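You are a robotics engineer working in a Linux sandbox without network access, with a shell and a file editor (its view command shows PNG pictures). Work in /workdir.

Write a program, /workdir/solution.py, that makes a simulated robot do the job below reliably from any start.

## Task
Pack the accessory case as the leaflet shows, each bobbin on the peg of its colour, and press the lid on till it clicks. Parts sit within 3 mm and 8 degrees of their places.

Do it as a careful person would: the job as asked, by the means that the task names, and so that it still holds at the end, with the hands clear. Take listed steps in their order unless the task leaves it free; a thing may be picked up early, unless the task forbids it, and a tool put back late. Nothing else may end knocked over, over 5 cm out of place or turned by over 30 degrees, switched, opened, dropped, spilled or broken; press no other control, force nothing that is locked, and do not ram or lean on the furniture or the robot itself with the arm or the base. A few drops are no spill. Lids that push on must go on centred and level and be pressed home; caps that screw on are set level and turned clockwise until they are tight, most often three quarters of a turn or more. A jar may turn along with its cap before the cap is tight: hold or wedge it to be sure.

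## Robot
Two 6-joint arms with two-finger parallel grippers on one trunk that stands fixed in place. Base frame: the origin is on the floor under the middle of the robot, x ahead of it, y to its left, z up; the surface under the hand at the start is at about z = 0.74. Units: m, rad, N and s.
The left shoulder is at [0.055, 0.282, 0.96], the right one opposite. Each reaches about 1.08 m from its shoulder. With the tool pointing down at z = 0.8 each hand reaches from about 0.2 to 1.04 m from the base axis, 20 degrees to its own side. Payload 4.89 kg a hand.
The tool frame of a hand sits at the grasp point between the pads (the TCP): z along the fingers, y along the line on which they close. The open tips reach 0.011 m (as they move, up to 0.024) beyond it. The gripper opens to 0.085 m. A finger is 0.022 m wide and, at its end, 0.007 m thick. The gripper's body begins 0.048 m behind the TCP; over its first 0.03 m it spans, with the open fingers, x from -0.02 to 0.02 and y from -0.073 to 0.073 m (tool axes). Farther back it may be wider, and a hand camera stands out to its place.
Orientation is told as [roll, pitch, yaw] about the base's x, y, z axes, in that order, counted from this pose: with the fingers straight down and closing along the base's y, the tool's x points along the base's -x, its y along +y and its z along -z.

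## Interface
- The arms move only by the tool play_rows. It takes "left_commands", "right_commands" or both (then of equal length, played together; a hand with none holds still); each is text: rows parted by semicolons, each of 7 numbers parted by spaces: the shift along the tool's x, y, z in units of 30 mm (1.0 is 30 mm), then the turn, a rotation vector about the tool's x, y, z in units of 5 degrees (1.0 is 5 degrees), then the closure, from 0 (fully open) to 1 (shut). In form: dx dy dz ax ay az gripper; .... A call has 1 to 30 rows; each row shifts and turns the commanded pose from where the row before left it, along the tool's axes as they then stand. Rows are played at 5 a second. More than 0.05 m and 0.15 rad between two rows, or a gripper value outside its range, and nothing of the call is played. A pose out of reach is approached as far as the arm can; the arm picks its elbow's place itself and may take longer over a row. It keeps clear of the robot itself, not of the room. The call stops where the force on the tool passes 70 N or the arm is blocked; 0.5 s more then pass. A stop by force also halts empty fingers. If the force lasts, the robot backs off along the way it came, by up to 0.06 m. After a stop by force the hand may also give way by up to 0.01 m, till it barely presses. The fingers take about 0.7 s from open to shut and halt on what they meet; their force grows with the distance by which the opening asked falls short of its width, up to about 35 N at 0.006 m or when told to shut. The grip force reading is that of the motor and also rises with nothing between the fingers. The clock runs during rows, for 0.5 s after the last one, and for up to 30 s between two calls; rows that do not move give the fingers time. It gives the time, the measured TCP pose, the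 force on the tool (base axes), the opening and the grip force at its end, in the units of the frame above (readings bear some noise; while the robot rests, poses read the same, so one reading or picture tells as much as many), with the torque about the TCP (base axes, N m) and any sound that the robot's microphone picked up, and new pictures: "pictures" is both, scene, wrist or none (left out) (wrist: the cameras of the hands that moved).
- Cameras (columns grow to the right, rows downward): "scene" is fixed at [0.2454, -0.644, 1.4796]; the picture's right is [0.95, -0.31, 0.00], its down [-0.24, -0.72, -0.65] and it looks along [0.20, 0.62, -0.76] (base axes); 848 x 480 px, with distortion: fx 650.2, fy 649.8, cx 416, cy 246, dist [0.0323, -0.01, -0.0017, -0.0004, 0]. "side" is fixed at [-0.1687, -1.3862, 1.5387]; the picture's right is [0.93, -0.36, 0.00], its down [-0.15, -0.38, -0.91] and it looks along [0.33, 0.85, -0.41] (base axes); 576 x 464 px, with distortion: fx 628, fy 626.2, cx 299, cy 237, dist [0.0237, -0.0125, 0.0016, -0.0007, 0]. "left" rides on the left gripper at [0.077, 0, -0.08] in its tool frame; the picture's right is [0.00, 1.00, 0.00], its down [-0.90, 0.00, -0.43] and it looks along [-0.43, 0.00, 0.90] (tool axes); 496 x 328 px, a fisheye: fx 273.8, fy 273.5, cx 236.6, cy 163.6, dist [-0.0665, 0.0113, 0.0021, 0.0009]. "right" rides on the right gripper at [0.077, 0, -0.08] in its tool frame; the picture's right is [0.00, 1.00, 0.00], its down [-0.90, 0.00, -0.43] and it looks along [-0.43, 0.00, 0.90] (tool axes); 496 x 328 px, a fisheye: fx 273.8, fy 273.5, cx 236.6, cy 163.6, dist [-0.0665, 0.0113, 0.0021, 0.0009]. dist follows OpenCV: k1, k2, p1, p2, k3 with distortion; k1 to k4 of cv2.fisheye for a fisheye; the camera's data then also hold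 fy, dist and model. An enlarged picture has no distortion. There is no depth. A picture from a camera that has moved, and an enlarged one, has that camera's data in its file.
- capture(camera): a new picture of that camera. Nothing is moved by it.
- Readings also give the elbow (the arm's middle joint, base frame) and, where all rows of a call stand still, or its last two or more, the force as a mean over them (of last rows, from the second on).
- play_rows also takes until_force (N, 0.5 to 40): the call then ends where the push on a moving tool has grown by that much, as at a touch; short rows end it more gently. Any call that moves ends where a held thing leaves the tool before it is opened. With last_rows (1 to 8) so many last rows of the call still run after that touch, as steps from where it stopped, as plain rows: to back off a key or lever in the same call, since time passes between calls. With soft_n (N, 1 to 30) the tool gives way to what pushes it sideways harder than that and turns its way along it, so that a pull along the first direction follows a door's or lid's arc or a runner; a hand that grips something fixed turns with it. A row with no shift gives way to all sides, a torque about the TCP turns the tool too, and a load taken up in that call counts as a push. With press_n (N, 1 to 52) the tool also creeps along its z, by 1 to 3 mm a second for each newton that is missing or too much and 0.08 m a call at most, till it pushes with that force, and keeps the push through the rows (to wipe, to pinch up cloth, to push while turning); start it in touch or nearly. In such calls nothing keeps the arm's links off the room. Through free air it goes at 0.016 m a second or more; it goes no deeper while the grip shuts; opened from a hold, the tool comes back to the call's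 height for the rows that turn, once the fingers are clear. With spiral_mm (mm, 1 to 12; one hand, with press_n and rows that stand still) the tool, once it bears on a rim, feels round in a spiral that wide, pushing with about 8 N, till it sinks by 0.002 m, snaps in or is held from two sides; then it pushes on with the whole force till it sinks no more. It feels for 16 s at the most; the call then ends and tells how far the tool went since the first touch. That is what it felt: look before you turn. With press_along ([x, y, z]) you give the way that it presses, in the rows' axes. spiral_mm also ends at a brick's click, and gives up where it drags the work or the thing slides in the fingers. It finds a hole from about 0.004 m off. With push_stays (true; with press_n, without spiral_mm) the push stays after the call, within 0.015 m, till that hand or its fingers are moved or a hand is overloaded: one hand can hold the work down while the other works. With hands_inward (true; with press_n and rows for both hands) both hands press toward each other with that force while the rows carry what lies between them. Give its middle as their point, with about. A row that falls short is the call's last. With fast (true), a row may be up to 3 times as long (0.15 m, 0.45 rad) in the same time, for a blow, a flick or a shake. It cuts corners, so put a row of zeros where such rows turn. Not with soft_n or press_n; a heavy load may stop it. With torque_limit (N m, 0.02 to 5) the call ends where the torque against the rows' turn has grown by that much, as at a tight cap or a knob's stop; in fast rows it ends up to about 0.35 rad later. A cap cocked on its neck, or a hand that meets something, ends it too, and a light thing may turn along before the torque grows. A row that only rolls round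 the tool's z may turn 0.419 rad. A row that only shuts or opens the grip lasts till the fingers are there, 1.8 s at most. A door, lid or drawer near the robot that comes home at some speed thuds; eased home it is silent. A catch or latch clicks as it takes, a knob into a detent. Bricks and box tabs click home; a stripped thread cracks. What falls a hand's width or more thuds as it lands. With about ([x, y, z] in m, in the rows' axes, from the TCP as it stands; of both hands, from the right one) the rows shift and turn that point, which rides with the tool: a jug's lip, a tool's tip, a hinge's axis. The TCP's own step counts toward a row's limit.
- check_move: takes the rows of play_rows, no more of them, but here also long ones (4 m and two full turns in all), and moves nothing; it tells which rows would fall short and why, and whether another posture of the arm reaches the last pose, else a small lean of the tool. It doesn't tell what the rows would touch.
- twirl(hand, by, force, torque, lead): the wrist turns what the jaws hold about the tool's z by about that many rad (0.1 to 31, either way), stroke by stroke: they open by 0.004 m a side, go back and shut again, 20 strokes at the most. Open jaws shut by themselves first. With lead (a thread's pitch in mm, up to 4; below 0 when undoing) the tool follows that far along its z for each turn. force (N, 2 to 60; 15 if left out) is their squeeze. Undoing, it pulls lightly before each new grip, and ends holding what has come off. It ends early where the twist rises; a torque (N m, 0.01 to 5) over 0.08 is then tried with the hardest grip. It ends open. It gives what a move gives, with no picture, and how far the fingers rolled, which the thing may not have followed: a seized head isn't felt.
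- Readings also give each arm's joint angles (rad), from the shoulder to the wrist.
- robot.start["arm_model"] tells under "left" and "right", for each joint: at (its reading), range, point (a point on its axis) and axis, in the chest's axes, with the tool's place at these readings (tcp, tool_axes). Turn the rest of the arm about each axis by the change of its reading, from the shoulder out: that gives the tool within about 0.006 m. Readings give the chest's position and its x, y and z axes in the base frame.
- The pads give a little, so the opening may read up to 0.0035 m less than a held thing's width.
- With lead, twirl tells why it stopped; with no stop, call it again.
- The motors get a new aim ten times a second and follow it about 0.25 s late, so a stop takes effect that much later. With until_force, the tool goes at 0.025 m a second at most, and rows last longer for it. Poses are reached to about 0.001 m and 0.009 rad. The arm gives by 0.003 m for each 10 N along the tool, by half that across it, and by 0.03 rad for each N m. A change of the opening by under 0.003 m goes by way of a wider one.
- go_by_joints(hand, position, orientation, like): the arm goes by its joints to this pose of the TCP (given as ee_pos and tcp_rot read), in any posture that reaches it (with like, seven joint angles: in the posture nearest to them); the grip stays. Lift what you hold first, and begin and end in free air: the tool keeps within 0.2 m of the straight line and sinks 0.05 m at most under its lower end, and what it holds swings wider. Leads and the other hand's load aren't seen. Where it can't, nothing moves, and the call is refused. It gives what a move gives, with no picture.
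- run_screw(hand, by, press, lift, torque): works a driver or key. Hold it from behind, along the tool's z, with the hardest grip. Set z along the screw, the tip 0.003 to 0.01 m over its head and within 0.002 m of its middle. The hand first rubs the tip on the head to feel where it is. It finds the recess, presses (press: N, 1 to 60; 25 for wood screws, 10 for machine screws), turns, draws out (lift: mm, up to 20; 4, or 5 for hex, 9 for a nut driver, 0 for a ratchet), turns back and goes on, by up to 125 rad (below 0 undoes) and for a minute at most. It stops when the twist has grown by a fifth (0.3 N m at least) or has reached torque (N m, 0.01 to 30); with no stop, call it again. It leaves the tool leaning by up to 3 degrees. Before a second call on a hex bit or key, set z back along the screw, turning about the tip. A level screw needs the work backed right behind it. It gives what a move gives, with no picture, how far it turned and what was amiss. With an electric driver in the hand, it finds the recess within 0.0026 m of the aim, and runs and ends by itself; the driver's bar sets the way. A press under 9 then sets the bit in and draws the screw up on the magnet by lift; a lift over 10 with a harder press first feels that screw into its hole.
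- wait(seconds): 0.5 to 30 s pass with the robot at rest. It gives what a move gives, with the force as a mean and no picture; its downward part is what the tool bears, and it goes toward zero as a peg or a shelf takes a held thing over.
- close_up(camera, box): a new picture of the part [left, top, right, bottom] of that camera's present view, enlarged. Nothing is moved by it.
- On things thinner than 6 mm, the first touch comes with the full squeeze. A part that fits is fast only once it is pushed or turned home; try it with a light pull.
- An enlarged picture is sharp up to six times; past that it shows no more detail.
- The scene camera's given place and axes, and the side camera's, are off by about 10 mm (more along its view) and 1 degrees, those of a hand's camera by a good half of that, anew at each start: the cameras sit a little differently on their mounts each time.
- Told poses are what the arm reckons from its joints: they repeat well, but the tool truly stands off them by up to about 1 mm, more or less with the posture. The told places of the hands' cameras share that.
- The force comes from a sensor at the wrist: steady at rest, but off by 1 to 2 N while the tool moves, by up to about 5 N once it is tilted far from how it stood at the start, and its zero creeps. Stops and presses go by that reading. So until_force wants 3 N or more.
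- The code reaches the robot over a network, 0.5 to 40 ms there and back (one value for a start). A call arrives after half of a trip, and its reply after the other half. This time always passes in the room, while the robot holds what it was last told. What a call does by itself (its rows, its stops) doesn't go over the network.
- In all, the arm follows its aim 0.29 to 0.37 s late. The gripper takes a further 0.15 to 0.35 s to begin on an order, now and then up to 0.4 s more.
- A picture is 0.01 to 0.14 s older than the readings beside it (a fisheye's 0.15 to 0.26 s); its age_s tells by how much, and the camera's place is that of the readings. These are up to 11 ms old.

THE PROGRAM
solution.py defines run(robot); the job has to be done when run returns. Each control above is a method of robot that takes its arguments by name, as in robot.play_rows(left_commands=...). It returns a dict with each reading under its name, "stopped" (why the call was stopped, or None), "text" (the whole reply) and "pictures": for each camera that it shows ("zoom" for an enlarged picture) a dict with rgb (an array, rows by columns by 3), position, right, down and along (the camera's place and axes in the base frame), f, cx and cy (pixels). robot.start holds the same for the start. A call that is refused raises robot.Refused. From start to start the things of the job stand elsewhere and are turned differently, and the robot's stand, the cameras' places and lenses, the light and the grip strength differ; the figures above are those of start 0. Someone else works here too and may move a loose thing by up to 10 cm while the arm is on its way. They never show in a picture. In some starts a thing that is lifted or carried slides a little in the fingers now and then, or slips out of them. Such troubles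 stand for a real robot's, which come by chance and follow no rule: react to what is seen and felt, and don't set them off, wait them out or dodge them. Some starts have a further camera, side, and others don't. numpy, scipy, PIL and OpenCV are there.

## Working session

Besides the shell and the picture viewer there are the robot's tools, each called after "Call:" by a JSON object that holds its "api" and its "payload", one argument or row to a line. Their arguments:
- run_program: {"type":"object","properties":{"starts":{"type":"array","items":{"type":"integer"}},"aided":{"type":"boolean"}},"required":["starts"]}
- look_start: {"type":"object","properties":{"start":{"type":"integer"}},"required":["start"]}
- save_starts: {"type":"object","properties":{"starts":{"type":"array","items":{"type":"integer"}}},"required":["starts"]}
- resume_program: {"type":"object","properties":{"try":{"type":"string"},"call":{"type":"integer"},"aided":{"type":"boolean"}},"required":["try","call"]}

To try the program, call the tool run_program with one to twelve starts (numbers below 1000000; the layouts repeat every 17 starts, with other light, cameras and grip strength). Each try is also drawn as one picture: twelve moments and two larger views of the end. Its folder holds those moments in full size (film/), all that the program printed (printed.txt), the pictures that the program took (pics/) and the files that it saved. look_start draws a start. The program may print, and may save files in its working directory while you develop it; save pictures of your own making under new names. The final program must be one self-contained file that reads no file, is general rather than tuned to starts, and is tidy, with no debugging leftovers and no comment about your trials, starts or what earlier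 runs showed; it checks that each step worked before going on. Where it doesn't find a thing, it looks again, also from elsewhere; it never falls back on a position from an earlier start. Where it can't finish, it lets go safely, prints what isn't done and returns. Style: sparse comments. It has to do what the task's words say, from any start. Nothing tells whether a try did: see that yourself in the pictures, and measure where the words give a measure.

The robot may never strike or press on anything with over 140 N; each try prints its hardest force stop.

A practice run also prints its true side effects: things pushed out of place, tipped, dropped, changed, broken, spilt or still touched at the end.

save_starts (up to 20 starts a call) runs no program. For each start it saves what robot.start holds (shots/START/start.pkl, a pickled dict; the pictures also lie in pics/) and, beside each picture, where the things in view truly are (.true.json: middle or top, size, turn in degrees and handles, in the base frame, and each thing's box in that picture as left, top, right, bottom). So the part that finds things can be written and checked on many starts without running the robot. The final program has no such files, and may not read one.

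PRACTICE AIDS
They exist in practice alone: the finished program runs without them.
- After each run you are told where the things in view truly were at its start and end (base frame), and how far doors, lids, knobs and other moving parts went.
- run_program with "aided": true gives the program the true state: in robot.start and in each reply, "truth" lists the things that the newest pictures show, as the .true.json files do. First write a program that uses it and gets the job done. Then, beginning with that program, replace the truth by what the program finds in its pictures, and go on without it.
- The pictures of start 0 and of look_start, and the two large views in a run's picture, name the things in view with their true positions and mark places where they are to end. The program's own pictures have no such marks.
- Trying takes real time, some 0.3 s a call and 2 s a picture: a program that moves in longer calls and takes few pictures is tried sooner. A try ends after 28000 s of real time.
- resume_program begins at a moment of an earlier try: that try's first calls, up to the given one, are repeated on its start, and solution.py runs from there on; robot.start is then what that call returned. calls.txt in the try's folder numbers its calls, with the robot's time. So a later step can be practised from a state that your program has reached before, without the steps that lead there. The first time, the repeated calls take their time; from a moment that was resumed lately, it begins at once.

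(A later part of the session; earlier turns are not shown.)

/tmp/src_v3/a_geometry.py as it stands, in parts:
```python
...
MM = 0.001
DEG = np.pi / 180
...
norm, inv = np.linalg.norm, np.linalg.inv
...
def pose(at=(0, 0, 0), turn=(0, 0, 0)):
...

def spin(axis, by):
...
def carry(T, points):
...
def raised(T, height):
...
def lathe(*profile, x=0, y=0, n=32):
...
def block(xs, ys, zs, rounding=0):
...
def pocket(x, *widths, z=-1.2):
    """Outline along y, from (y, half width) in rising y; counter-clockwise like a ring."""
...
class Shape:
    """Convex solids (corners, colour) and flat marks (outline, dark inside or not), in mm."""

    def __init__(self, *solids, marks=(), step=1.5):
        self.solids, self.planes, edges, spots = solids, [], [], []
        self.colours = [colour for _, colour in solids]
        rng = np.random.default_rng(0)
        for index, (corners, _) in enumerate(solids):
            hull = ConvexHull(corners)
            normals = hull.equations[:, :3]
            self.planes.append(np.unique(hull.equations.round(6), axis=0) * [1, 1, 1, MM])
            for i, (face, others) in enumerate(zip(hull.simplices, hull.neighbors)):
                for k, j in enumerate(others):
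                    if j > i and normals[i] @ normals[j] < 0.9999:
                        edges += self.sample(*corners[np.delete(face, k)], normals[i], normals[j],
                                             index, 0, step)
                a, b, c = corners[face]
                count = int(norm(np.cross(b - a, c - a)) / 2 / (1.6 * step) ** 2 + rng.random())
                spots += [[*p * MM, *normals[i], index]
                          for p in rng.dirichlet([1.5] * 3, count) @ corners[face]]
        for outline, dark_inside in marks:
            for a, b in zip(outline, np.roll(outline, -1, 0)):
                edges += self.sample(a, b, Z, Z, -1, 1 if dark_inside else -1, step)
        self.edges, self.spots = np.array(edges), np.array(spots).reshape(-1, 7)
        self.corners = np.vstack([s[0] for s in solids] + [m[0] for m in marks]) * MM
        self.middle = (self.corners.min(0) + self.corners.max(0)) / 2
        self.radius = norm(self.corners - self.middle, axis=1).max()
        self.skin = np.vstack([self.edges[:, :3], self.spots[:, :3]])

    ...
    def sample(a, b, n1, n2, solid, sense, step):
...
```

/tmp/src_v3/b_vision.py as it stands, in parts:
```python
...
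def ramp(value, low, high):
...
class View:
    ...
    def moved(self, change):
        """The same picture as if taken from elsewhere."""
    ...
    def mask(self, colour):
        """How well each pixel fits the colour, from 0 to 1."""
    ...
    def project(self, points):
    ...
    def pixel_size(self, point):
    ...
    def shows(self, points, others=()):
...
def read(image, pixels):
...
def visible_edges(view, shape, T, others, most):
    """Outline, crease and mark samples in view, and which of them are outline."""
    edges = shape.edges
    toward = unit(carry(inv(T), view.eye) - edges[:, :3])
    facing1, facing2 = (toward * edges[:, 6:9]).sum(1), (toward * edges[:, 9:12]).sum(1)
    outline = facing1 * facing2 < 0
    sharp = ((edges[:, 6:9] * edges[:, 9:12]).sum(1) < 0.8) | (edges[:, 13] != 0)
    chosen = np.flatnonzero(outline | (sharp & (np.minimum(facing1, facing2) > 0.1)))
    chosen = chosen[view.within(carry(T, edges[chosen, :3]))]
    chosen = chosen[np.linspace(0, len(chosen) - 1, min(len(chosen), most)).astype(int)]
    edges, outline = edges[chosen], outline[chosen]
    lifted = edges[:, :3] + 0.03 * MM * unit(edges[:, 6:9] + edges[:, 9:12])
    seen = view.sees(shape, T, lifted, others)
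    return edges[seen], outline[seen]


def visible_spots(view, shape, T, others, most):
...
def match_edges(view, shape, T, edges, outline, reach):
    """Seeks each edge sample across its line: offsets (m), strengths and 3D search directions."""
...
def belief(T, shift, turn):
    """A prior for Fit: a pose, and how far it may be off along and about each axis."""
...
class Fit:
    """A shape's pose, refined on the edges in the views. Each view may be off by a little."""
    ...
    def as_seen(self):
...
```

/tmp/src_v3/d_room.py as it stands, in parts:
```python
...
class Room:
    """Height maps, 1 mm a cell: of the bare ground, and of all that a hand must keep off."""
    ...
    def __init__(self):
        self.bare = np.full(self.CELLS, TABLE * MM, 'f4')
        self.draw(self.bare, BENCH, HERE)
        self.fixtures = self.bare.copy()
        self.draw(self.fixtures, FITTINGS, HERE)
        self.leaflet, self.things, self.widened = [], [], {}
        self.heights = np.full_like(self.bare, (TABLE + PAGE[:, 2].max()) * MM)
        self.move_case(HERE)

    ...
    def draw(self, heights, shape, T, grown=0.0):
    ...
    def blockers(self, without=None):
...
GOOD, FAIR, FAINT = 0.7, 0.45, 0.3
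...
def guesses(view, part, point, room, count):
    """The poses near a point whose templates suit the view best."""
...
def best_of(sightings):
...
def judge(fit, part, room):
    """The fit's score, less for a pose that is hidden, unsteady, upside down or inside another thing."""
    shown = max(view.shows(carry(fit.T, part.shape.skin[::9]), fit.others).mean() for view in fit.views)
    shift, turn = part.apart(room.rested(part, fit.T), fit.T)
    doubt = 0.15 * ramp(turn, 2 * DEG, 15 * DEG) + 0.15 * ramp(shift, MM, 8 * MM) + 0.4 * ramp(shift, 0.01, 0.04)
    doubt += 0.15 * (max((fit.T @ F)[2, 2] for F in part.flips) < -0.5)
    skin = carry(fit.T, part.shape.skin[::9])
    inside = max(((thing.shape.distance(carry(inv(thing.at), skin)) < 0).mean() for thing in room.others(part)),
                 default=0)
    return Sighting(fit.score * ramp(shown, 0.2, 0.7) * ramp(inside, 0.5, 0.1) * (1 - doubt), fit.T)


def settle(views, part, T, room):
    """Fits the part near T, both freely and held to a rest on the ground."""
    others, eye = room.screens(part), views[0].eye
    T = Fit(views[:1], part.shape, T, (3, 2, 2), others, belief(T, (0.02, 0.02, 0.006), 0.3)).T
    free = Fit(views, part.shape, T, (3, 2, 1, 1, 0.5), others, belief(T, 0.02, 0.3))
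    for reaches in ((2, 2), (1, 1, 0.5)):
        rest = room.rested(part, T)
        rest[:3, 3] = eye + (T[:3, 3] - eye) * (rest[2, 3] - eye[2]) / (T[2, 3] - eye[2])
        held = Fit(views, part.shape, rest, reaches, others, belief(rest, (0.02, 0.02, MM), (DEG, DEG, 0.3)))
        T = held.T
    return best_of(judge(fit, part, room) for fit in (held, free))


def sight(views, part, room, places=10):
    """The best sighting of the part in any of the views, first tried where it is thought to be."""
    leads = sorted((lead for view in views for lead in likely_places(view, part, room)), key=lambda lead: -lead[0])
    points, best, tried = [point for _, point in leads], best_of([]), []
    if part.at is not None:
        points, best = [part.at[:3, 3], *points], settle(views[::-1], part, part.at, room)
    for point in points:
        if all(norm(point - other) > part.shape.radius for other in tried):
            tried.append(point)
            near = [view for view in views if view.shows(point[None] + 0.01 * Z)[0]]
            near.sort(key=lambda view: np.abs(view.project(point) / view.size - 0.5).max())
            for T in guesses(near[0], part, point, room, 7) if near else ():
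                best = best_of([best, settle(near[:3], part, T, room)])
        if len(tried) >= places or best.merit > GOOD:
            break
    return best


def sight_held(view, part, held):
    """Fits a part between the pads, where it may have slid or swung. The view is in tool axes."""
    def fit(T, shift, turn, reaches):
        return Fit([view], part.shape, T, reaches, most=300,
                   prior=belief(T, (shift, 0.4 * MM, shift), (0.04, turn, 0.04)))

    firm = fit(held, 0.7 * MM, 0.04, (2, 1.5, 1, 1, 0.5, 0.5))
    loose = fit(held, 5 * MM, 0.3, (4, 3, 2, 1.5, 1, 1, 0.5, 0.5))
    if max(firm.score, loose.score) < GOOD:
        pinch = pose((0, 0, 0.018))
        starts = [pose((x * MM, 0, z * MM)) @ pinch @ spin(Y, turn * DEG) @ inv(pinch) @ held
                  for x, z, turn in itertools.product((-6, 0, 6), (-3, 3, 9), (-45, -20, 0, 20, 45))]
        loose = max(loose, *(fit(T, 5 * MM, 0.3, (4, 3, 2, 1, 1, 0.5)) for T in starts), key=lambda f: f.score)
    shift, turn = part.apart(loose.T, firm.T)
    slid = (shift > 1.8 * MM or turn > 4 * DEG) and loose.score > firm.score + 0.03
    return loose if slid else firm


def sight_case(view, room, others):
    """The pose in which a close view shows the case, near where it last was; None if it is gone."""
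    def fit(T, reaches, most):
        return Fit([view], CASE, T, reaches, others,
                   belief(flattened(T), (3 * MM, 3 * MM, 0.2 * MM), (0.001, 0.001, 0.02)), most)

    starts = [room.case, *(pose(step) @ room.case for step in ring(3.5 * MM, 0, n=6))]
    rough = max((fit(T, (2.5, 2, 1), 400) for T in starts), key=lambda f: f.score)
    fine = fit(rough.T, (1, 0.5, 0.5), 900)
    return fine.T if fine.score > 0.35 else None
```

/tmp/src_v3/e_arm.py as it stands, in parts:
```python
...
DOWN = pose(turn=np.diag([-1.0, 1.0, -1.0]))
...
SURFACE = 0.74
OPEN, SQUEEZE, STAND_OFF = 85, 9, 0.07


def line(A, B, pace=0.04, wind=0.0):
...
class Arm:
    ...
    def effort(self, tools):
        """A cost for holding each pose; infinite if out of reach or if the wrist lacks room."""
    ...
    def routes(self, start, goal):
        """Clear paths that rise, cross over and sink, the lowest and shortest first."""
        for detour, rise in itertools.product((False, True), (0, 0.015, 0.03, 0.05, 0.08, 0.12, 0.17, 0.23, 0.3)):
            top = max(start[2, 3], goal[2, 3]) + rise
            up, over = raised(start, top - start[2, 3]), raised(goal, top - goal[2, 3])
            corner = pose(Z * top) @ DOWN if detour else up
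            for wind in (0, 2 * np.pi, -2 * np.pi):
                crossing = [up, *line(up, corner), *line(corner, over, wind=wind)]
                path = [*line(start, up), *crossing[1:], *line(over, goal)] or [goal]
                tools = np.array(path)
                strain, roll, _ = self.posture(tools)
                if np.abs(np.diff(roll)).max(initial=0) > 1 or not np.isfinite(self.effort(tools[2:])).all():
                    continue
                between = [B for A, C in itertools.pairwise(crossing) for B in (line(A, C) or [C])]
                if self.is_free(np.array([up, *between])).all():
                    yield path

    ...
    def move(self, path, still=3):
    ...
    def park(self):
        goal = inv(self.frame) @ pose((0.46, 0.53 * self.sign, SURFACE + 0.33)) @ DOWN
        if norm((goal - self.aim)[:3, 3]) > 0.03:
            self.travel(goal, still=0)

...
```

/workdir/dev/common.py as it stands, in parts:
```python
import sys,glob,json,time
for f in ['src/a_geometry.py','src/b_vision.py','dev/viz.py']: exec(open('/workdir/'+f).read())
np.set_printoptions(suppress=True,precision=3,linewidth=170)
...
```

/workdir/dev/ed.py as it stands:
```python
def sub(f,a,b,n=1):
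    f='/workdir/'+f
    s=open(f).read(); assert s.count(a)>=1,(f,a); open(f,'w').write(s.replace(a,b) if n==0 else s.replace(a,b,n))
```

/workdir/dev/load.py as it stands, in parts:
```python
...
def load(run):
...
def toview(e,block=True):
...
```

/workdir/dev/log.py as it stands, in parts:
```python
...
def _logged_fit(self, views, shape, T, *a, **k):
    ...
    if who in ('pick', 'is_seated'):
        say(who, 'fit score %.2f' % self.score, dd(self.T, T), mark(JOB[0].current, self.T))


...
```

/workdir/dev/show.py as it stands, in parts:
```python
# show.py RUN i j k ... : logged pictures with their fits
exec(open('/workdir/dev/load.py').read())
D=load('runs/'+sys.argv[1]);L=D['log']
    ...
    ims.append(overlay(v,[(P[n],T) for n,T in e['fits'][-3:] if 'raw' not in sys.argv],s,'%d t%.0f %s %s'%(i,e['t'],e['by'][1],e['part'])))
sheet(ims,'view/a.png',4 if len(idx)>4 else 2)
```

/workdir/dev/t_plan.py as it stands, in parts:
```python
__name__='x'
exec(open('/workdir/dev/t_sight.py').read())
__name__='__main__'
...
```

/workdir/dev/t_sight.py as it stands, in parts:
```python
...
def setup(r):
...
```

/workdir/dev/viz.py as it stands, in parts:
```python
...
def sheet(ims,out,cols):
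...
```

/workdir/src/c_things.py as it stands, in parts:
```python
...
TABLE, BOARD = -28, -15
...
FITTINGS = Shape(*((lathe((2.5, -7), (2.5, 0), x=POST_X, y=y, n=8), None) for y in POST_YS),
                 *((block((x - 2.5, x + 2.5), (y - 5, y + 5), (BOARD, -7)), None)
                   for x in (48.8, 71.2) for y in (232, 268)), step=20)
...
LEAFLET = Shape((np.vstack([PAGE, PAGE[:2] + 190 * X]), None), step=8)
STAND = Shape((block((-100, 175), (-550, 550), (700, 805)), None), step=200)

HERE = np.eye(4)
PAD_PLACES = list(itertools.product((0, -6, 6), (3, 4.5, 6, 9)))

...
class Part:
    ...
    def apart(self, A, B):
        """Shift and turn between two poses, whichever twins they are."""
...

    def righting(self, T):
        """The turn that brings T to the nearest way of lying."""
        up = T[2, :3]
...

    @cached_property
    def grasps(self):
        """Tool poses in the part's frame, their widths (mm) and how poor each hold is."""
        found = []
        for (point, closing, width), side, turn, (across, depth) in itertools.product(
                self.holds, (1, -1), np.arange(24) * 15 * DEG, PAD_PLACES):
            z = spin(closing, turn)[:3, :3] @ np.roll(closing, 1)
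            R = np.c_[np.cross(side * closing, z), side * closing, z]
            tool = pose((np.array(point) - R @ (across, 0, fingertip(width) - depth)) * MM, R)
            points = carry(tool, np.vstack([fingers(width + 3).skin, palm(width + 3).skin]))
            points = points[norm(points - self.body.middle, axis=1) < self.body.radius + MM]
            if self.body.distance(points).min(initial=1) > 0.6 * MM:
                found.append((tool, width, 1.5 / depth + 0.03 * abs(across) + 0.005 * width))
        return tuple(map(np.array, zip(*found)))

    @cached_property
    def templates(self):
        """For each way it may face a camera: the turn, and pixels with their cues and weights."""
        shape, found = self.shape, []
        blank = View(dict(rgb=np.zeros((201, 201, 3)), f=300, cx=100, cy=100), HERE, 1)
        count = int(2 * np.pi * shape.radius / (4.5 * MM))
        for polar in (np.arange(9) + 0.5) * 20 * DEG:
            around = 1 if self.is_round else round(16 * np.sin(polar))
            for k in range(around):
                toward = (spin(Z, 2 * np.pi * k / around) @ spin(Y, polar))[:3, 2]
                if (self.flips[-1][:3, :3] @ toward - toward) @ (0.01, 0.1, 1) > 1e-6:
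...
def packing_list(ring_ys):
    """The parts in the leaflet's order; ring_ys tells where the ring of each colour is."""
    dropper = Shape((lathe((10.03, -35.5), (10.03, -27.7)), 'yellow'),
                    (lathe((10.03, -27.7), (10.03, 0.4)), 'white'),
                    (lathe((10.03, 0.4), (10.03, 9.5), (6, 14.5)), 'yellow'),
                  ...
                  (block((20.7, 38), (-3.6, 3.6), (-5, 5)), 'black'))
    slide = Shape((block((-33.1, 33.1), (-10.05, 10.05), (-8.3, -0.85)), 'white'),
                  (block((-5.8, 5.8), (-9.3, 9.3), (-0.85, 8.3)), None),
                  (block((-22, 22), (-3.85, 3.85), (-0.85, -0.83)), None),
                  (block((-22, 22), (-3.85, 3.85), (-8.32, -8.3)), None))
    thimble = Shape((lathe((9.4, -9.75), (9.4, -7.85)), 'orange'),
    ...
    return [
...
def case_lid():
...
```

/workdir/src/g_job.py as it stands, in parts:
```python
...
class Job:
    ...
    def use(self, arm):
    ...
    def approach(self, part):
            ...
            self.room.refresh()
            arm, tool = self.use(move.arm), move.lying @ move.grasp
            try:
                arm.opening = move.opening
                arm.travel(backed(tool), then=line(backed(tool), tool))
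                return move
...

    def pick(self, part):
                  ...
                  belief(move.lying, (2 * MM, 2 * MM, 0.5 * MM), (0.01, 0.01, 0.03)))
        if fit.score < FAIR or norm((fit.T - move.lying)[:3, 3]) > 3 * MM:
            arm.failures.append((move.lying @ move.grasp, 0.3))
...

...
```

```bash
cd /workdir && cat > /tmp/q.py <<'E'
exec(open('/workdir/dev/load.py').read())
ims=[]
for r,ii in(('010_start37',(95,109)),('010_start40',(107,))):
    L=load('runs/'+r)['log']
    for i in ii:
        v=toview(L[i]);T=[T for n,T in L[i]['fits'] if 'slide' in n][-1];print(v.pixel_size(T[:3,3])*1e3,v.size)
        x,y=np.meshgrid(np.arange(-36,36,.0625),np.arange(-12,12,.0625));P=carry(T,np.dstack([x,y,0*x-.85])*MM)
        im=np.clip(read(v.rgb,v.project(P))*1.3,0,255).astype('u1')
        for k in range(-30,31,6): im[:14,(k+36)*16]=(0,0,255);cv2.putText(im,str(k),((k+36)*16+2,12),0,.4,(0,0,255))
        for k in range(-10,11,2): im[(k+12)*16,:14]=(0,0,255)
        ims.append(im)
        red=(im[...,0].astype(int)-im[...,1]>35).astype('u1')
        n,lab,st,c=cv2.connectedComponentsWithStats(red)
        print([(round(c[k,0]/16-36,1),round(st[k,1]/16-12,1),round((st[k,1]+st[k,3])/16-12,1),round(st[k,2]/16,1)) for k in np.argsort(c[:,0]) if 150<st[k,4]<3000])
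sheet(ims,'view/a.png',1)
E
python /tmp/q.py | sed 's/np.float64//g'
```

```text
0.2823382441477857 [496 496]
[((-26.0), (4.8), (9.3), (1.1)), ((-25.9), (-9.4), (-4.9), (1.1)), ((-20.9), (4.8), (9.2), (1.1)), ((-20.8), (-9.4), (-4.8), (1.2)), ((-15.9), (4.8), (9.4), (1.2)), ((-15.8), (-9.4), (-4.9), (1.2)), ((-10.8), (4.9), (9.3), (1.3)), ((-10.7), (-9.4), (-4.9), (1.4)), ((11.6), (7.1), (9.0), (0.6)), ((16.4), (4.8), (9.3), (1.2)), ((16.5), (-9.3), (-4.9), (1.4)), ((21.5), (4.8), (9.2), (1.2)), ((21.6), (-9.3), (-4.9), (1.3)), ((26.5), (4.8), (9.3), (1.2)), ((26.6), (-9.3), (-4.9), (1.4))]
0.33737774398399756 [496 496]
[((-25.6), (5.1), (9.1), (0.7)), ((-25.6), (-9.0), (-5.0), (0.7)), ((-20.7), (5.1), (9.1), (0.8)), ((-20.6), (-9.0), (-4.9), (0.8)), ((-15.7), (5.1), (9.2), (0.8)), ((-15.7), (-9.0), (-4.8), (0.8)), ((-10.7), (5.1), (9.2), (0.8)), ((-10.7), (-9.0), (-4.7), (0.8)), ((11.2), (-8.9), (-4.6), (0.9)), ((11.3), (5.1), (9.6), (0.9)), ((16.2), (-8.8), (-4.6), (0.8)), ((16.3), (5.2), (9.6), (0.8)), ((21.2), (-8.9), (-4.6), (0.8)), ((21.3), (5.2), (9.6), (0.8)), ((26.2), (-8.9), (-4.6), (0.8)), ((26.3), (5.3), (9.6), (0.8))]
0.2404928299926435 [496 496]
[((10.5), (5.2), (8.8), (0.8)), ((10.5), (-8.9), (-5.2), (0.8)), ((15.6), (5.2), (9.0), (0.8)), ((15.6), (-9.1), (-5.1), (1.0)), ((20.6), (5.1), (9.1), (0.9)), ((20.6), (-9.1), (-5.0), (1.1)), ((25.7), (5.1), (9.2), (1.0)), ((25.7), (-9.1), (-4.9), (1.1))]
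```

View /workdir/view/a.png

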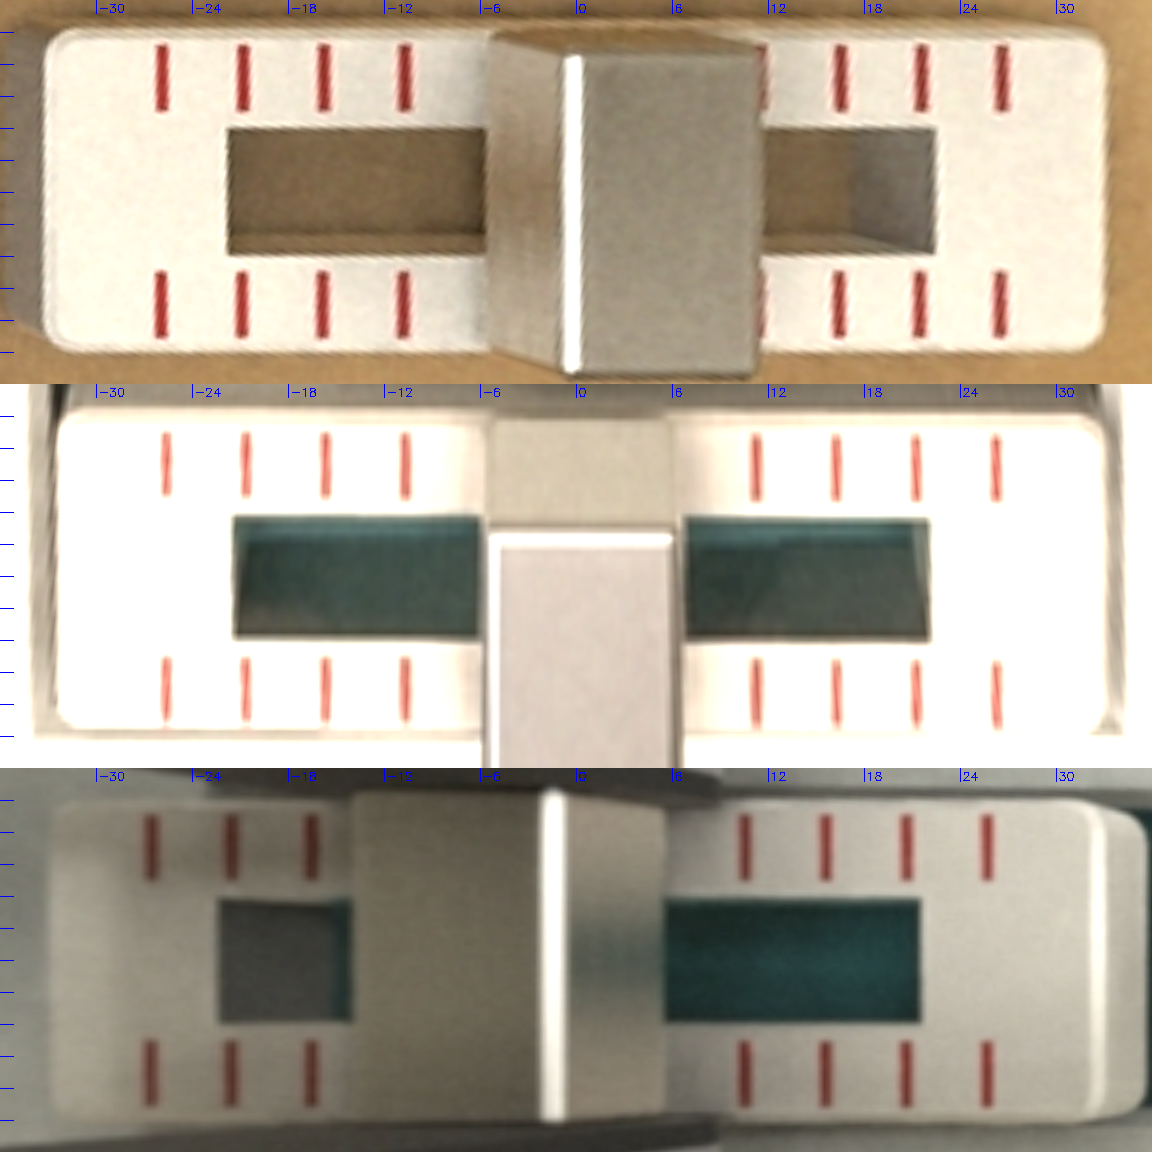

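```bash
cd /workdir && python - <<'E'
exec(open('dev/ed.py').read())
f='src/a_geometry.py'
sub(f,"""                edges += self.sample(a, b, Z, Z, -1, 1 if dark_inside else -1, step)
""","""                if norm(b - a) > 1:
                    edges += self.sample(a, b, Z, Z, -1, 1 if dark_inside else -1, step)
""")
f='src/b_vision.py'
s=open(f).read()
i=s.index("    @cached_property\n    def score")
s=s[:i]+'''    @cached_property
    def edge_score(self):
        """From 0 to 1: how well the views bear out the shape's edges."""
        hits = []
        for view, T in self.as_seen():
            edges, outline = visible_edges(view, self.shape, T, self.others, 300)
            if len(edges) >= 12:
                near = max(0.3 * MM, 0.9 * view.pixel_size(carry(T, self.shape.middle)))
                offset, strength, _, _ = match_edges(view, self.shape, T, edges, outline, 2 * near)
                hits.extend(ramp(strength, 0.015, 0.05) * ramp(np.abs(offset), 1.6 * near, 0.6 * near))
        return float(np.mean(hits)) if hits else 0.0

    @cached_property
    def score(self):
        """The edge score, less by how badly the views show the shape's colours."""
        shades = {}
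        for view, T in self.as_seen() if any(self.shape.colours) else ():
            spots = visible_spots(view, self.shape, T, self.others, 200)
            for index, colour in enumerate(self.shape.colours):
                pixels = view.project(carry(T, spots[spots[:, 6] == index, :3]))
                if colour and len(pixels):
                    shades.setdefault(colour, []).extend(read(view.mask(colour), pixels[None])[0])
        means = [np.mean(values) for values in shades.values() if len(values) > 5]
        return self.edge_score * float(np.sqrt(min(means, default=1)))
'''
open(f,'w').write(s)
f='src/c_things.py'
sub(f,"(lathe((10.03, -27.7), (10.03, 0.4)), 'white')","(lathe((10.03, -27.7), (10.03, 0.4)), None)")
sub(f,"""    slide = Shape(""","""    ticks = [(pocket(x, (y - 2, 0.45), (y + 2, 0.45), z=-0.85), True)
             for x in (-26, -21, -16, -11, 11, 16, 21, 26) for y in (-7, 7)]
    slide = Shape(""")
sub(f,"(-8.32, -8.3)), None))","(-8.32, -8.3)), None), marks=ticks)")
sub(f,"STAND = Shape(","WALL = Shape((block((-750, 650), (725, 890), (TABLE, 1500)), None), step=500)\nSTAND = Shape(")
f='src/d_room.py'
sub(f,"""        self.draw(self.fixtures, FITTINGS, HERE)
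""","""        for shape in (FITTINGS, WALL):
            self.draw(self.fixtures, shape, HERE)
""")
sub(f,"""    shown = max(view.shows(carry(fit.T, part.shape.skin[::9]), fit.others).mean() for view in fit.views)
""","""    skin = carry(fit.T, part.shape.skin[::9])
    shown = max(view.shows(skin, room.blockers(part)).mean() for view in fit.views)
""")
sub(f,"""    skin = carry(fit.T, part.shape.skin[::9])
    inside =""","""    doubt += 0.3 * ramp(turn, 5 * DEG, 15 * DEG) * ramp(norm(part.righting(fit.T)), 35 * DEG, 55 * DEG)
    inside =""")
E
cat > dev/t_seat.py <<'E'
exec(open('/workdir/dev/load.py').read())
def one(r):
    D=load(r);L=D['log'];out={}
    ys={n.split()[0]:round(T[1,3]*1e3) for n,T in D['seats'].items() if 'bobbin' in n}
    room=Room();room.leaflet=[(LEAFLET,D['leaflet'][0])];parts=packing_list(ys);room.things=[case_lid(),*parts]
    seen={}
    for i,e in enumerate(L):
        c=[T for n,T in e['fits'] if n=='case']
        if not c or 'align' in e['by'] or 'strays' in e['by'] and 0: continue
        if seen.setdefault(e['part'],0)>=3 and 'strays' not in e['by']: continue
        seen[e['part']]+=1
        v=toview(e).moved(inv(c[0]))
        for p in room.things: p.at=e['things'][p.name]
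        for p in parts:
            if not v.shows(carry(p.seat,p.shape.corners)).all(): continue
            full=p.at is not None and p.apart(p.at,p.seat)[0]<.012
            s=settle([v],p,p.seat,room);d,a=p.apart(s.T,p.seat)
            out.setdefault((p.name.split()[-1],bool(full)),[]).append((s.merit,d*1e3,a/DEG))
    return out
import multiprocessing as mp
cv2.setNumThreads(1);A={}
for o in mp.Pool(2).imap(one,sorted(glob.glob('runs/%s*'%sys.argv[1]))):
    for k,v in o.items(): A.setdefault(k,[]).extend(v)
np.set_printoptions(precision=2)
for k in sorted(A):
    a=np.array(A[k]);print(k,len(a),'merit',np.percentile(a[:,0],[0,10,50,90,100]),*(('shift',np.percentile(a[:,1],[50,90,100]),'turn',np.percentile(a[:,2],[50,90,100])) if k[1] else ()))
E
export OMP_NUM_THREADS=1; time timeout 570 python dev/t_seat.py 010
```

```text
('bobbin', False) 73 merit [0.08 0.1  0.18 0.22 0.26]
('bobbin', True) 149 merit [0.57 0.65 0.73 0.85 0.92] shift [0.68 2.68 6.57] turn [0.67 2.23 3.58]
('brush', False) 10 merit [0. 0. 0. 0. 0.]
('brush', True) 21 merit [0.51 0.69 0.82 0.85 0.87] shift [0.93 2.55 6.13] turn [0.43 5.79 7.08]
('dropper', True) 35 merit [0.72 0.79 0.84 0.92 0.94] shift [1.61 2.84 4.04] turn [0.61 1.14 3.16]
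('measure', False) 12 merit [0. 0. 0. 0. 0.]
('measure', True) 38 merit [0.73 0.76 0.82 0.89 0.91] shift [0.7  1.5  3.83] turn [0.18 0.46 0.86]
('slide', False) 18 merit [0.07 0.08 0.11 0.18 0.4 ]
('slide', True) 24 merit [0.66 0.69 0.75 0.81 0.88] shift [0.72 1.01 1.93] turn [0.41 2.98 3.61]
('stopper', False) 8 merit [0.   0.   0.08 0.09 0.12]
('stopper', True) 66 merit [0.4  0.48 0.61 0.71 0.72] shift [0.71 3.21 8.38] turn [0.39 0.92 1.44]
('thimble', False) 38 merit [0. 0. 0. 0. 0.]
('thimble', True) 16 merit [0.73 0.74 0.78 0.8  0.87] shift [0.25 0.88 1.35] turn [0.23 0.58 5.16]
('tube', False) 20 merit [0.   0.   0.   0.   0.02]
('tube', True) 33 merit [0.58 0.68 0.8  0.88 0.95] shift [ 1.41  6.52 11.26] turn [0.79 1.63 2.41]
real	0m22.284s
user	0m41.212s
sys	0m0.242s
```

```bash
cd /workdir && python - <<'E'
exec(open('dev/ed.py').read())
f='src/d_room.py'
s=open(f).read()
i=s.index("def sight_held");j=s.index("def sight_case")
s=s[:i]+'''def sight_held(view, part, held):
    """Fits a part between the pads, where it may have slid or swung. The view is in tool axes."""
    def fit(T, shift, turn, reaches):
        return Fit([view], part.shape, T, reaches, most=300,
                   prior=belief(T, (shift, 0.4 * MM, shift), (0.04, turn, 0.04)))

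    def credit(fit):
        return fit.score - 0.2 * part.apart(fit.T, held)[1]

    firm = fit(held, 0.7 * MM, 0.04, (2, 1.5, 1, 1, 0.5, 0.5))
    loose = fit(held, 5 * MM, 0.3, (4, 3, 2, 1.5, 1, 1, 0.5, 0.5))
    if max(firm.score, loose.score) < GOOD:
        pinch = pose((0, 0, 0.018))
        starts = [pose((x * MM, 0, z * MM)) @ pinch @ spin(Y, turn * DEG) @ inv(pinch) @ held
                  for x, z, turn in itertools.product((-6, 0, 6), (-3, 3, 9), (-35, -15, 0, 15, 35))]
        loose = max(loose, *(fit(T, 5 * MM, 0.3, (4, 3, 2, 1, 1, 0.5)) for T in starts), key=credit)
    shift, turn = part.apart(loose.T, firm.T)
    slid = (shift > 1.8 * MM or turn > 4 * DEG) and credit(loose) > credit(firm) + 0.02
    return loose if slid else firm


'''+s[j:]
open(f,'w').write(s)
sub(f,"""    points, best, tried = [point for _, point in leads], best_of([]), []
    if part.at is not None:
        points, best = [part.at[:3, 3], *points], settle(views[::-1], part, part.at, room)
    for point in points:
""","""    points, tried = [point for _, point in leads], []
    known = best = best_of([])
    if part.at is not None:
        points, known = [part.at[:3, 3], *points], settle(views[::-1], part, part.at, room)
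    for point in points if known.merit < GOOD else ():
""")
sub(f,"""            break
    return best
""","""            break
    return best if best.merit > known.merit + 0.04 else known
""")
f='src/c_things.py'
sub(f,"(3, 4.5, 6, 9)))","(3, 4.5, 6, 9))) + [(0, 1.3)]")
sub(f,"1.5 / depth + 0.03 * abs(across)","1.5 / depth + 2 * (depth < 2) + 0.03 * abs(across)")
f='src/e_arm.py'
sub(f,"""        for detour, rise in itertools.product((False, True), (0, 0.015, 0.03, 0.05, 0.08, 0.12, 0.17, 0.23, 0.3)):
            top = max(start[2, 3], goal[2, 3]) + rise
            up, over = raised(start, top - start[2, 3]), raised(goal, top - goal[2, 3])
            corner = pose(Z * top) @ DOWN if detour else up
""","""        low, high = sorted((start[2, 3], goal[2, 3]))
        levels = [*high + RISES, *(low + RISES)[low + RISES < high][::-1]]
        for detour, level in itertools.product((False, True), levels):
            up, over = (raised(T, max(level - T[2, 3], 0)) for T in (start, goal))
            corner = pose(Z * max(level, 0.15)) @ DOWN if detour else up
""")
sub(f,"self.effort(tools[2:])","self.effort(tools[3:])")
sub(f,"OPEN, SQUEEZE, STAND_OFF = 85, 9, 0.07\n","OPEN, SQUEEZE, STAND_OFF = 85, 9, 0.07\nRISES = np.array([0, 15, 30, 50, 80, 120, 170, 230, 300]) * MM\n")
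sub(f,"""        goal = inv(self.frame) @ pose((0.46, 0.53 * self.sign, SURFACE + 0.33)) @ DOWN
        if norm((goal - self.aim)[:3, 3]) > 0.03:
""","""        goals = np.array([inv(self.frame) @ pose((0.46, y * self.sign, SURFACE + 0.33)) @ DOWN
                          for y in np.arange(0.53, 0.3, -0.02)])
        goal = goals[np.isfinite(self.effort(goals)).argmax()]
        if norm((goal - self.aim)[:3, 3]) > 0.03:
""")
f='src/g_job.py'
sub(f,"""            arm, tool = self.use(move.arm), move.lying @ move.grasp
            try:
                arm.opening = move.opening
""","""            arm, tool = move.arm, move.lying @ move.grasp
            try:
                self.use(arm).opening = move.opening
""")
sub(f,"if fit.score < FAIR or norm((fit.T - move.lying)","if fit.edge_score < FAIR or norm((fit.T - move.lying)")
sub('dev/log.py',"'fit score %.2f' % self.score","'fit score %.2f %.2f' % (self.edge_score, self.score)")
E
cat > dev/t_held.py <<'E'
exec(open('/workdir/dev/load.py').read())
P={p.name:p for p in [case_lid(),*packing_list(dict(yellow=12,blue=48,red=84))]}
def one(r):
    L=load(r)['log'];out=[]
    for i,e in enumerate(L):
        if e['by'][2]=='align' or e['by'][1]=='align':
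            if e['fits'] and e['fits'][0][0]!='case':
                p=P[e['load'][0]];f=sight_held(toview(e).moved(inv(e['tool'])),p,e['load'][1]);d,a=p.apart(f.T,e['load'][1])
                out.append((p.name.split()[-1],f.score,d*1e3,a/DEG,r[-2:],i))
    return out
import multiprocessing as mp
cv2.setNumThreads(1);A={}
for o in mp.Pool(2).imap(one,sorted(glob.glob('runs/%s*'%sys.argv[1]))):
    for k,*v in o:
        A.setdefault(k,[]).append(v[:3])
        if v[1]>1.9 or v[2]>3 or v[0]<.6: print(k,np.round(v[:3],2),v[3:])
np.set_printoptions(precision=2)
for k in sorted(A):
    a=np.array(A[k]);print(k,len(a),'score',np.percentile(a[:,0],[0,10,50,100]),'shift',np.percentile(a[:,1],[50,90]),'turn',np.percentile(a[:,2],[50,90]))
E
export OMP_NUM_THREADS=1; time timeout 570 python dev/t_held.py 010
```

```text
slide [0.81 0.4  3.28] ['36', 101]
slide [0.65 5.65 7.51] ['37', 119]
slide [0.66 7.55 1.23] ['40', 99]
bobbin [0.82 0.68 3.13] ['49', 52]
bobbin 36 score [0.76 0.81 0.85 0.92] shift [0.22 0.62] turn [0.26 0.52]
brush 10 score [0.68 0.69 0.74 0.86] shift [0.31 0.77] turn [0.85 1.3 ]
dropper 16 score [0.8  0.81 0.85 0.9 ] shift [0.29 0.67] turn [0.17 0.55]
lid 10 score [0.79 0.8  0.88 0.93] shift [0.35 0.48] turn [0.41 0.63]
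measure 12 score [0.84 0.85 0.9  0.92] shift [0.23 0.62] turn [0.16 0.82]
slide 18 score [0.64 0.65 0.7  0.81] shift [0.36 2.12] turn [0.76 2.36]
stopper 12 score [0.6  0.63 0.73 0.86] shift [0.28 0.88] turn [0.27 0.67]
thimble 10 score [0.75 0.78 0.8  0.87] shift [0.28 0.44] turn [0.34 0.91]
tube 11 score [0.68 0.68 0.78 0.87] shift [0.15 0.75] turn [0.2 0.4]
real	0m11.891s
user	0m21.739s
sys	0m0.289s
```

```bash
cd /workdir && export OMP_NUM_THREADS=1; timeout 570 python dev/t_sight.py | sed 's/runs.00._//'
```

```text
start17 19.8s 0.94 0.74 0.76 0.67 0.75 0.69 0.72 0.87 0.70 0.68 0.78
start19 23.3s 0.95 0.71 0.70 0.64 0.79 0.59 0.73 0.85 0.83 0.75 0.69
start20 11.8s 0.94 0.88 0.75 0.68 0.76 0.82 0.91 0.88 0.81 0.74 0.72
start23 19.2s 0.96 0.77 0.80 0.68 0.80 0.79 0.77 0.87 0.85 0.72 0.65
start24 13.3s 0.97 0.89 0.81 0.68 0.84 0.74 0.81 0.85 0.88 0.73 0.76
start25 12.4s 0.96 0.84 0.77 0.63 0.78 0.81 0.76 0.87 0.87 0.78 0.74
start26 26.8s 0.93 0.81 0.62 0.59 0.77 0.83 0.72 0.83 0.81 0.70 0.67
start27 21.0s 0.98 0.84 0.80 0.68 0.84 0.74 0.82 0.86 0.89 0.74 0.58
start28 16.3s 0.99 0.84 0.34 0.68 0.78 0.84 0.81 0.88 0.87 0.74 0.74
   oil dropper merit 0.34 d 4.0 tilt 13 (true 0) yaw 0
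start29 28.1s 0.97 0.65 0.73 0.63 0.68 0.89 0.88 0.85 0.82 0.59 0.70
   buttonhole slide merit 0.59 d 0.9 tilt 175 (true 0) yaw -1
start32 21.4s 0.98 0.71 0.72 0.63 0.80 0.87 0.77 0.85 0.86 0.72 0.52
   spool stopper merit 0.52 d 0.5 tilt -1 (true 49) yaw 0
start33 17.7s 0.98 0.82 0.79 0.62 0.69 0.63 0.77 0.85 0.85 0.77 0.76
start18 22.5s 0.96 0.80 0.74 0.67 0.71 0.81 0.77 0.86 0.85 0.71 0.70
start21 31.6s 0.98 0.77 0.70 0.64 0.71 0.82 0.75 0.85 0.85 0.62 0.64
start22 15.4s 0.99 0.80 0.73 0.67 0.79 0.88 0.77 0.86 0.88 0.73 0.73
```

```bash
cd /workdir && cat > /tmp/q.py <<'E'
__name__='x'
exec(open('/workdir/dev/t_sight.py').read())
def rep(v,shape,T,others=()):
    edges,outline=visible_edges(v,shape,T,others,3000);near=max(.3*MM,.9*v.pixel_size(T[:3,3]))
    off,st,_,_=match_edges(v,shape,T,edges,outline,2*near);h=ramp(st,.015,.05)*ramp(abs(off),1.6*near,.6*near)
    print('px %.2f'%(v.pixel_size(T[:3,3])*1e3),[(int(k),int((edges[:,12]==k).sum()),'hit %.2f off %.2f st %.2f'%(h[edges[:,12]==k].mean(),np.median(off[edges[:,12]==k])*1e3,np.median(st[edges[:,12]==k]))) for k in np.unique(edges[:,12])])
room,views,T=setup('runs/007_start29');p=[p for p in room.things if 'slide' in p.name][0]
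F=pickle.load(open('/tmp/found_29.pkl','rb'));at=F[p.name]
near=[v for v in views if v.shows(at[None,:3,3])[0]]
s=settle(near,p,at,room);print(s.merit,s.T[:3,3]*1e3,s.T[:3,2])
for v in near: rep(v,p.shape,s.T)
s=sight(views,p,room);print(s.merit,s.T[:3,3]*1e3,s.T[:3,2])
for g in guesses(near[0],p,at[:3,3],room,7): print(g[:3,3]*1e3,g[:3,2],settle(near,p,g,room).merit)
L=load('runs/010_start40')['log']
for i in(97,103,105):
    e=L[i];v=toview(e).moved(inv(e['tool']));f=sight_held(v,p,e['load'][1]);print(f.score,f.edge_score);rep(v,p.shape,f.T)
E
OMP_NUM_THREADS=1 python /tmp/q.py
```

```text
0.5279782496865046 [ 60.266 335.13  -18.604] [-0.061  0.067  0.996]
px 0.77 [(-1, 96, 'hit 0.44 off 0.59 st 0.05'), (0, 124, 'hit 0.93 off 0.08 st 0.33'), (1, 52, 'hit 0.68 off 0.02 st 0.22'), (2, 49, 'hit 0.85 off -0.25 st 0.38')]
px 0.89 [(-1, 48, 'hit 0.30 off 0.01 st 0.03'), (0, 78, 'hit 0.76 off -0.16 st 0.31'), (1, 17, 'hit 0.73 off 0.17 st 0.16'), (2, 29, 'hit 0.73 off -0.54 st 0.39')]
0.5865374942729424 [ 58.296 334.684 -19.556] [-0.072 -0.045 -0.996]
[ 59.592 336.185 -18.926] [ 0.049 -0.071 -0.996] 0.46004814052658816
[ 58.343 337.342 -16.343] [-0.055  0.451 -0.891] 0.47326779168242444
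[ 58.767 334.624  -6.815] [-0.051 -0.096  0.994] 0.4782750365678215
[ 59.314 332.792 -11.776] [-0.467  0.88  -0.087] 0.23738282452962625
[ 69.479 343.68    4.792] [-0.865 -0.468 -0.183] 0.2863499103764307
[ 60.151 337.456  -9.927] [ 0.257  0.501 -0.826] 0.3909550606669187
[ 39.634 326.58    0.443] [-0.744 -0.436 -0.507] 0.2971144375323559
0.651982699647696 0.7493811135343661
px 0.24 [(-1, 84, 'hit 1.00 off -0.01 st 0.30'), (0, 114, 'hit 0.53 off -0.01 st 0.11'), (1, 52, 'hit 0.62 off -0.16 st 0.17'), (2, 44, 'hit 0.95 off -0.05 st 0.28')]
0.6447537286407594 0.7416161635198409
px 0.24 [(-1, 84, 'hit 1.00 off -0.02 st 0.29'), (0, 113, 'hit 0.51 off -0.08 st 0.11'), (1, 52, 'hit 0.62 off -0.16 st 0.16'), (2, 44, 'hit 0.96 off -0.06 st 0.29')]
0.7026701038450001 0.8172920758286825
px 0.24 [(-1, 84, 'hit 1.00 off -0.01 st 0.32'), (0, 121, 'hit 0.73 off -0.03 st 0.16'), (1, 52, 'hit 0.65 off -0.18 st 0.19'), (2, 44, 'hit 0.94 off -0.05 st 0.38')]
```

```bash
cd /workdir && python - <<'E'
exec(open('dev/ed.py').read())
f='src/a_geometry.py'
sub(f,'''    """Convex solids (corners, colour) and flat marks (outline, dark inside or not), in mm."""

    def __init__(self, *solids, marks=(), step=1.5):
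        self.solids, self.planes, edges, spots = solids, [], [], []
''','''    """Convex solids (corners, colour) and flat marks (outline, dark inside or not), in mm.

    The marks can be made out where a pixel is narrower than grain.
    """

    def __init__(self, *solids, marks=(), grain=np.inf, step=1.5):
        self.solids, self.grain, self.planes, edges, spots = solids, grain * MM, [], [], []
''')
f='src/b_vision.py'
sub(f,"""    sharp = ((edges[:, 6:9] * edges[:, 9:12]).sum(1) < 0.8) | (edges[:, 13] != 0)
""","""    sharp = (edges[:, 6:9] * edges[:, 9:12]).sum(1) < 0.8
    sharp |= (edges[:, 13] != 0) & (view.pixel_size(T[:3, 3]) < shape.grain)
""")
sub('src/c_things.py',"marks=ticks)","marks=ticks, grain=0.5)")
E
export OMP_NUM_THREADS=1; timeout 570 python dev/t_sight.py | sed 's/runs.00._//' | grep -B1 merit; timeout 300 python dev/t_seat.py 010 | grep slide
```

```text
start28 16.6s 0.99 0.84 0.34 0.68 0.78 0.84 0.81 0.88 0.87 0.73 0.74
   oil dropper merit 0.34 d 4.0 tilt 13 (true 0) yaw 0
--
start32 23.5s 0.98 0.71 0.72 0.63 0.80 0.87 0.77 0.85 0.86 0.74 0.52
   spool stopper merit 0.52 d 0.5 tilt -1 (true 49) yaw 0
('slide', False) 18 merit [0.07 0.08 0.11 0.18 0.4 ]
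('slide', True) 24 merit [0.68 0.71 0.76 0.81 0.88] shift [0.72 1.22 2.06] turn [0.53 3.07 4.62]
```

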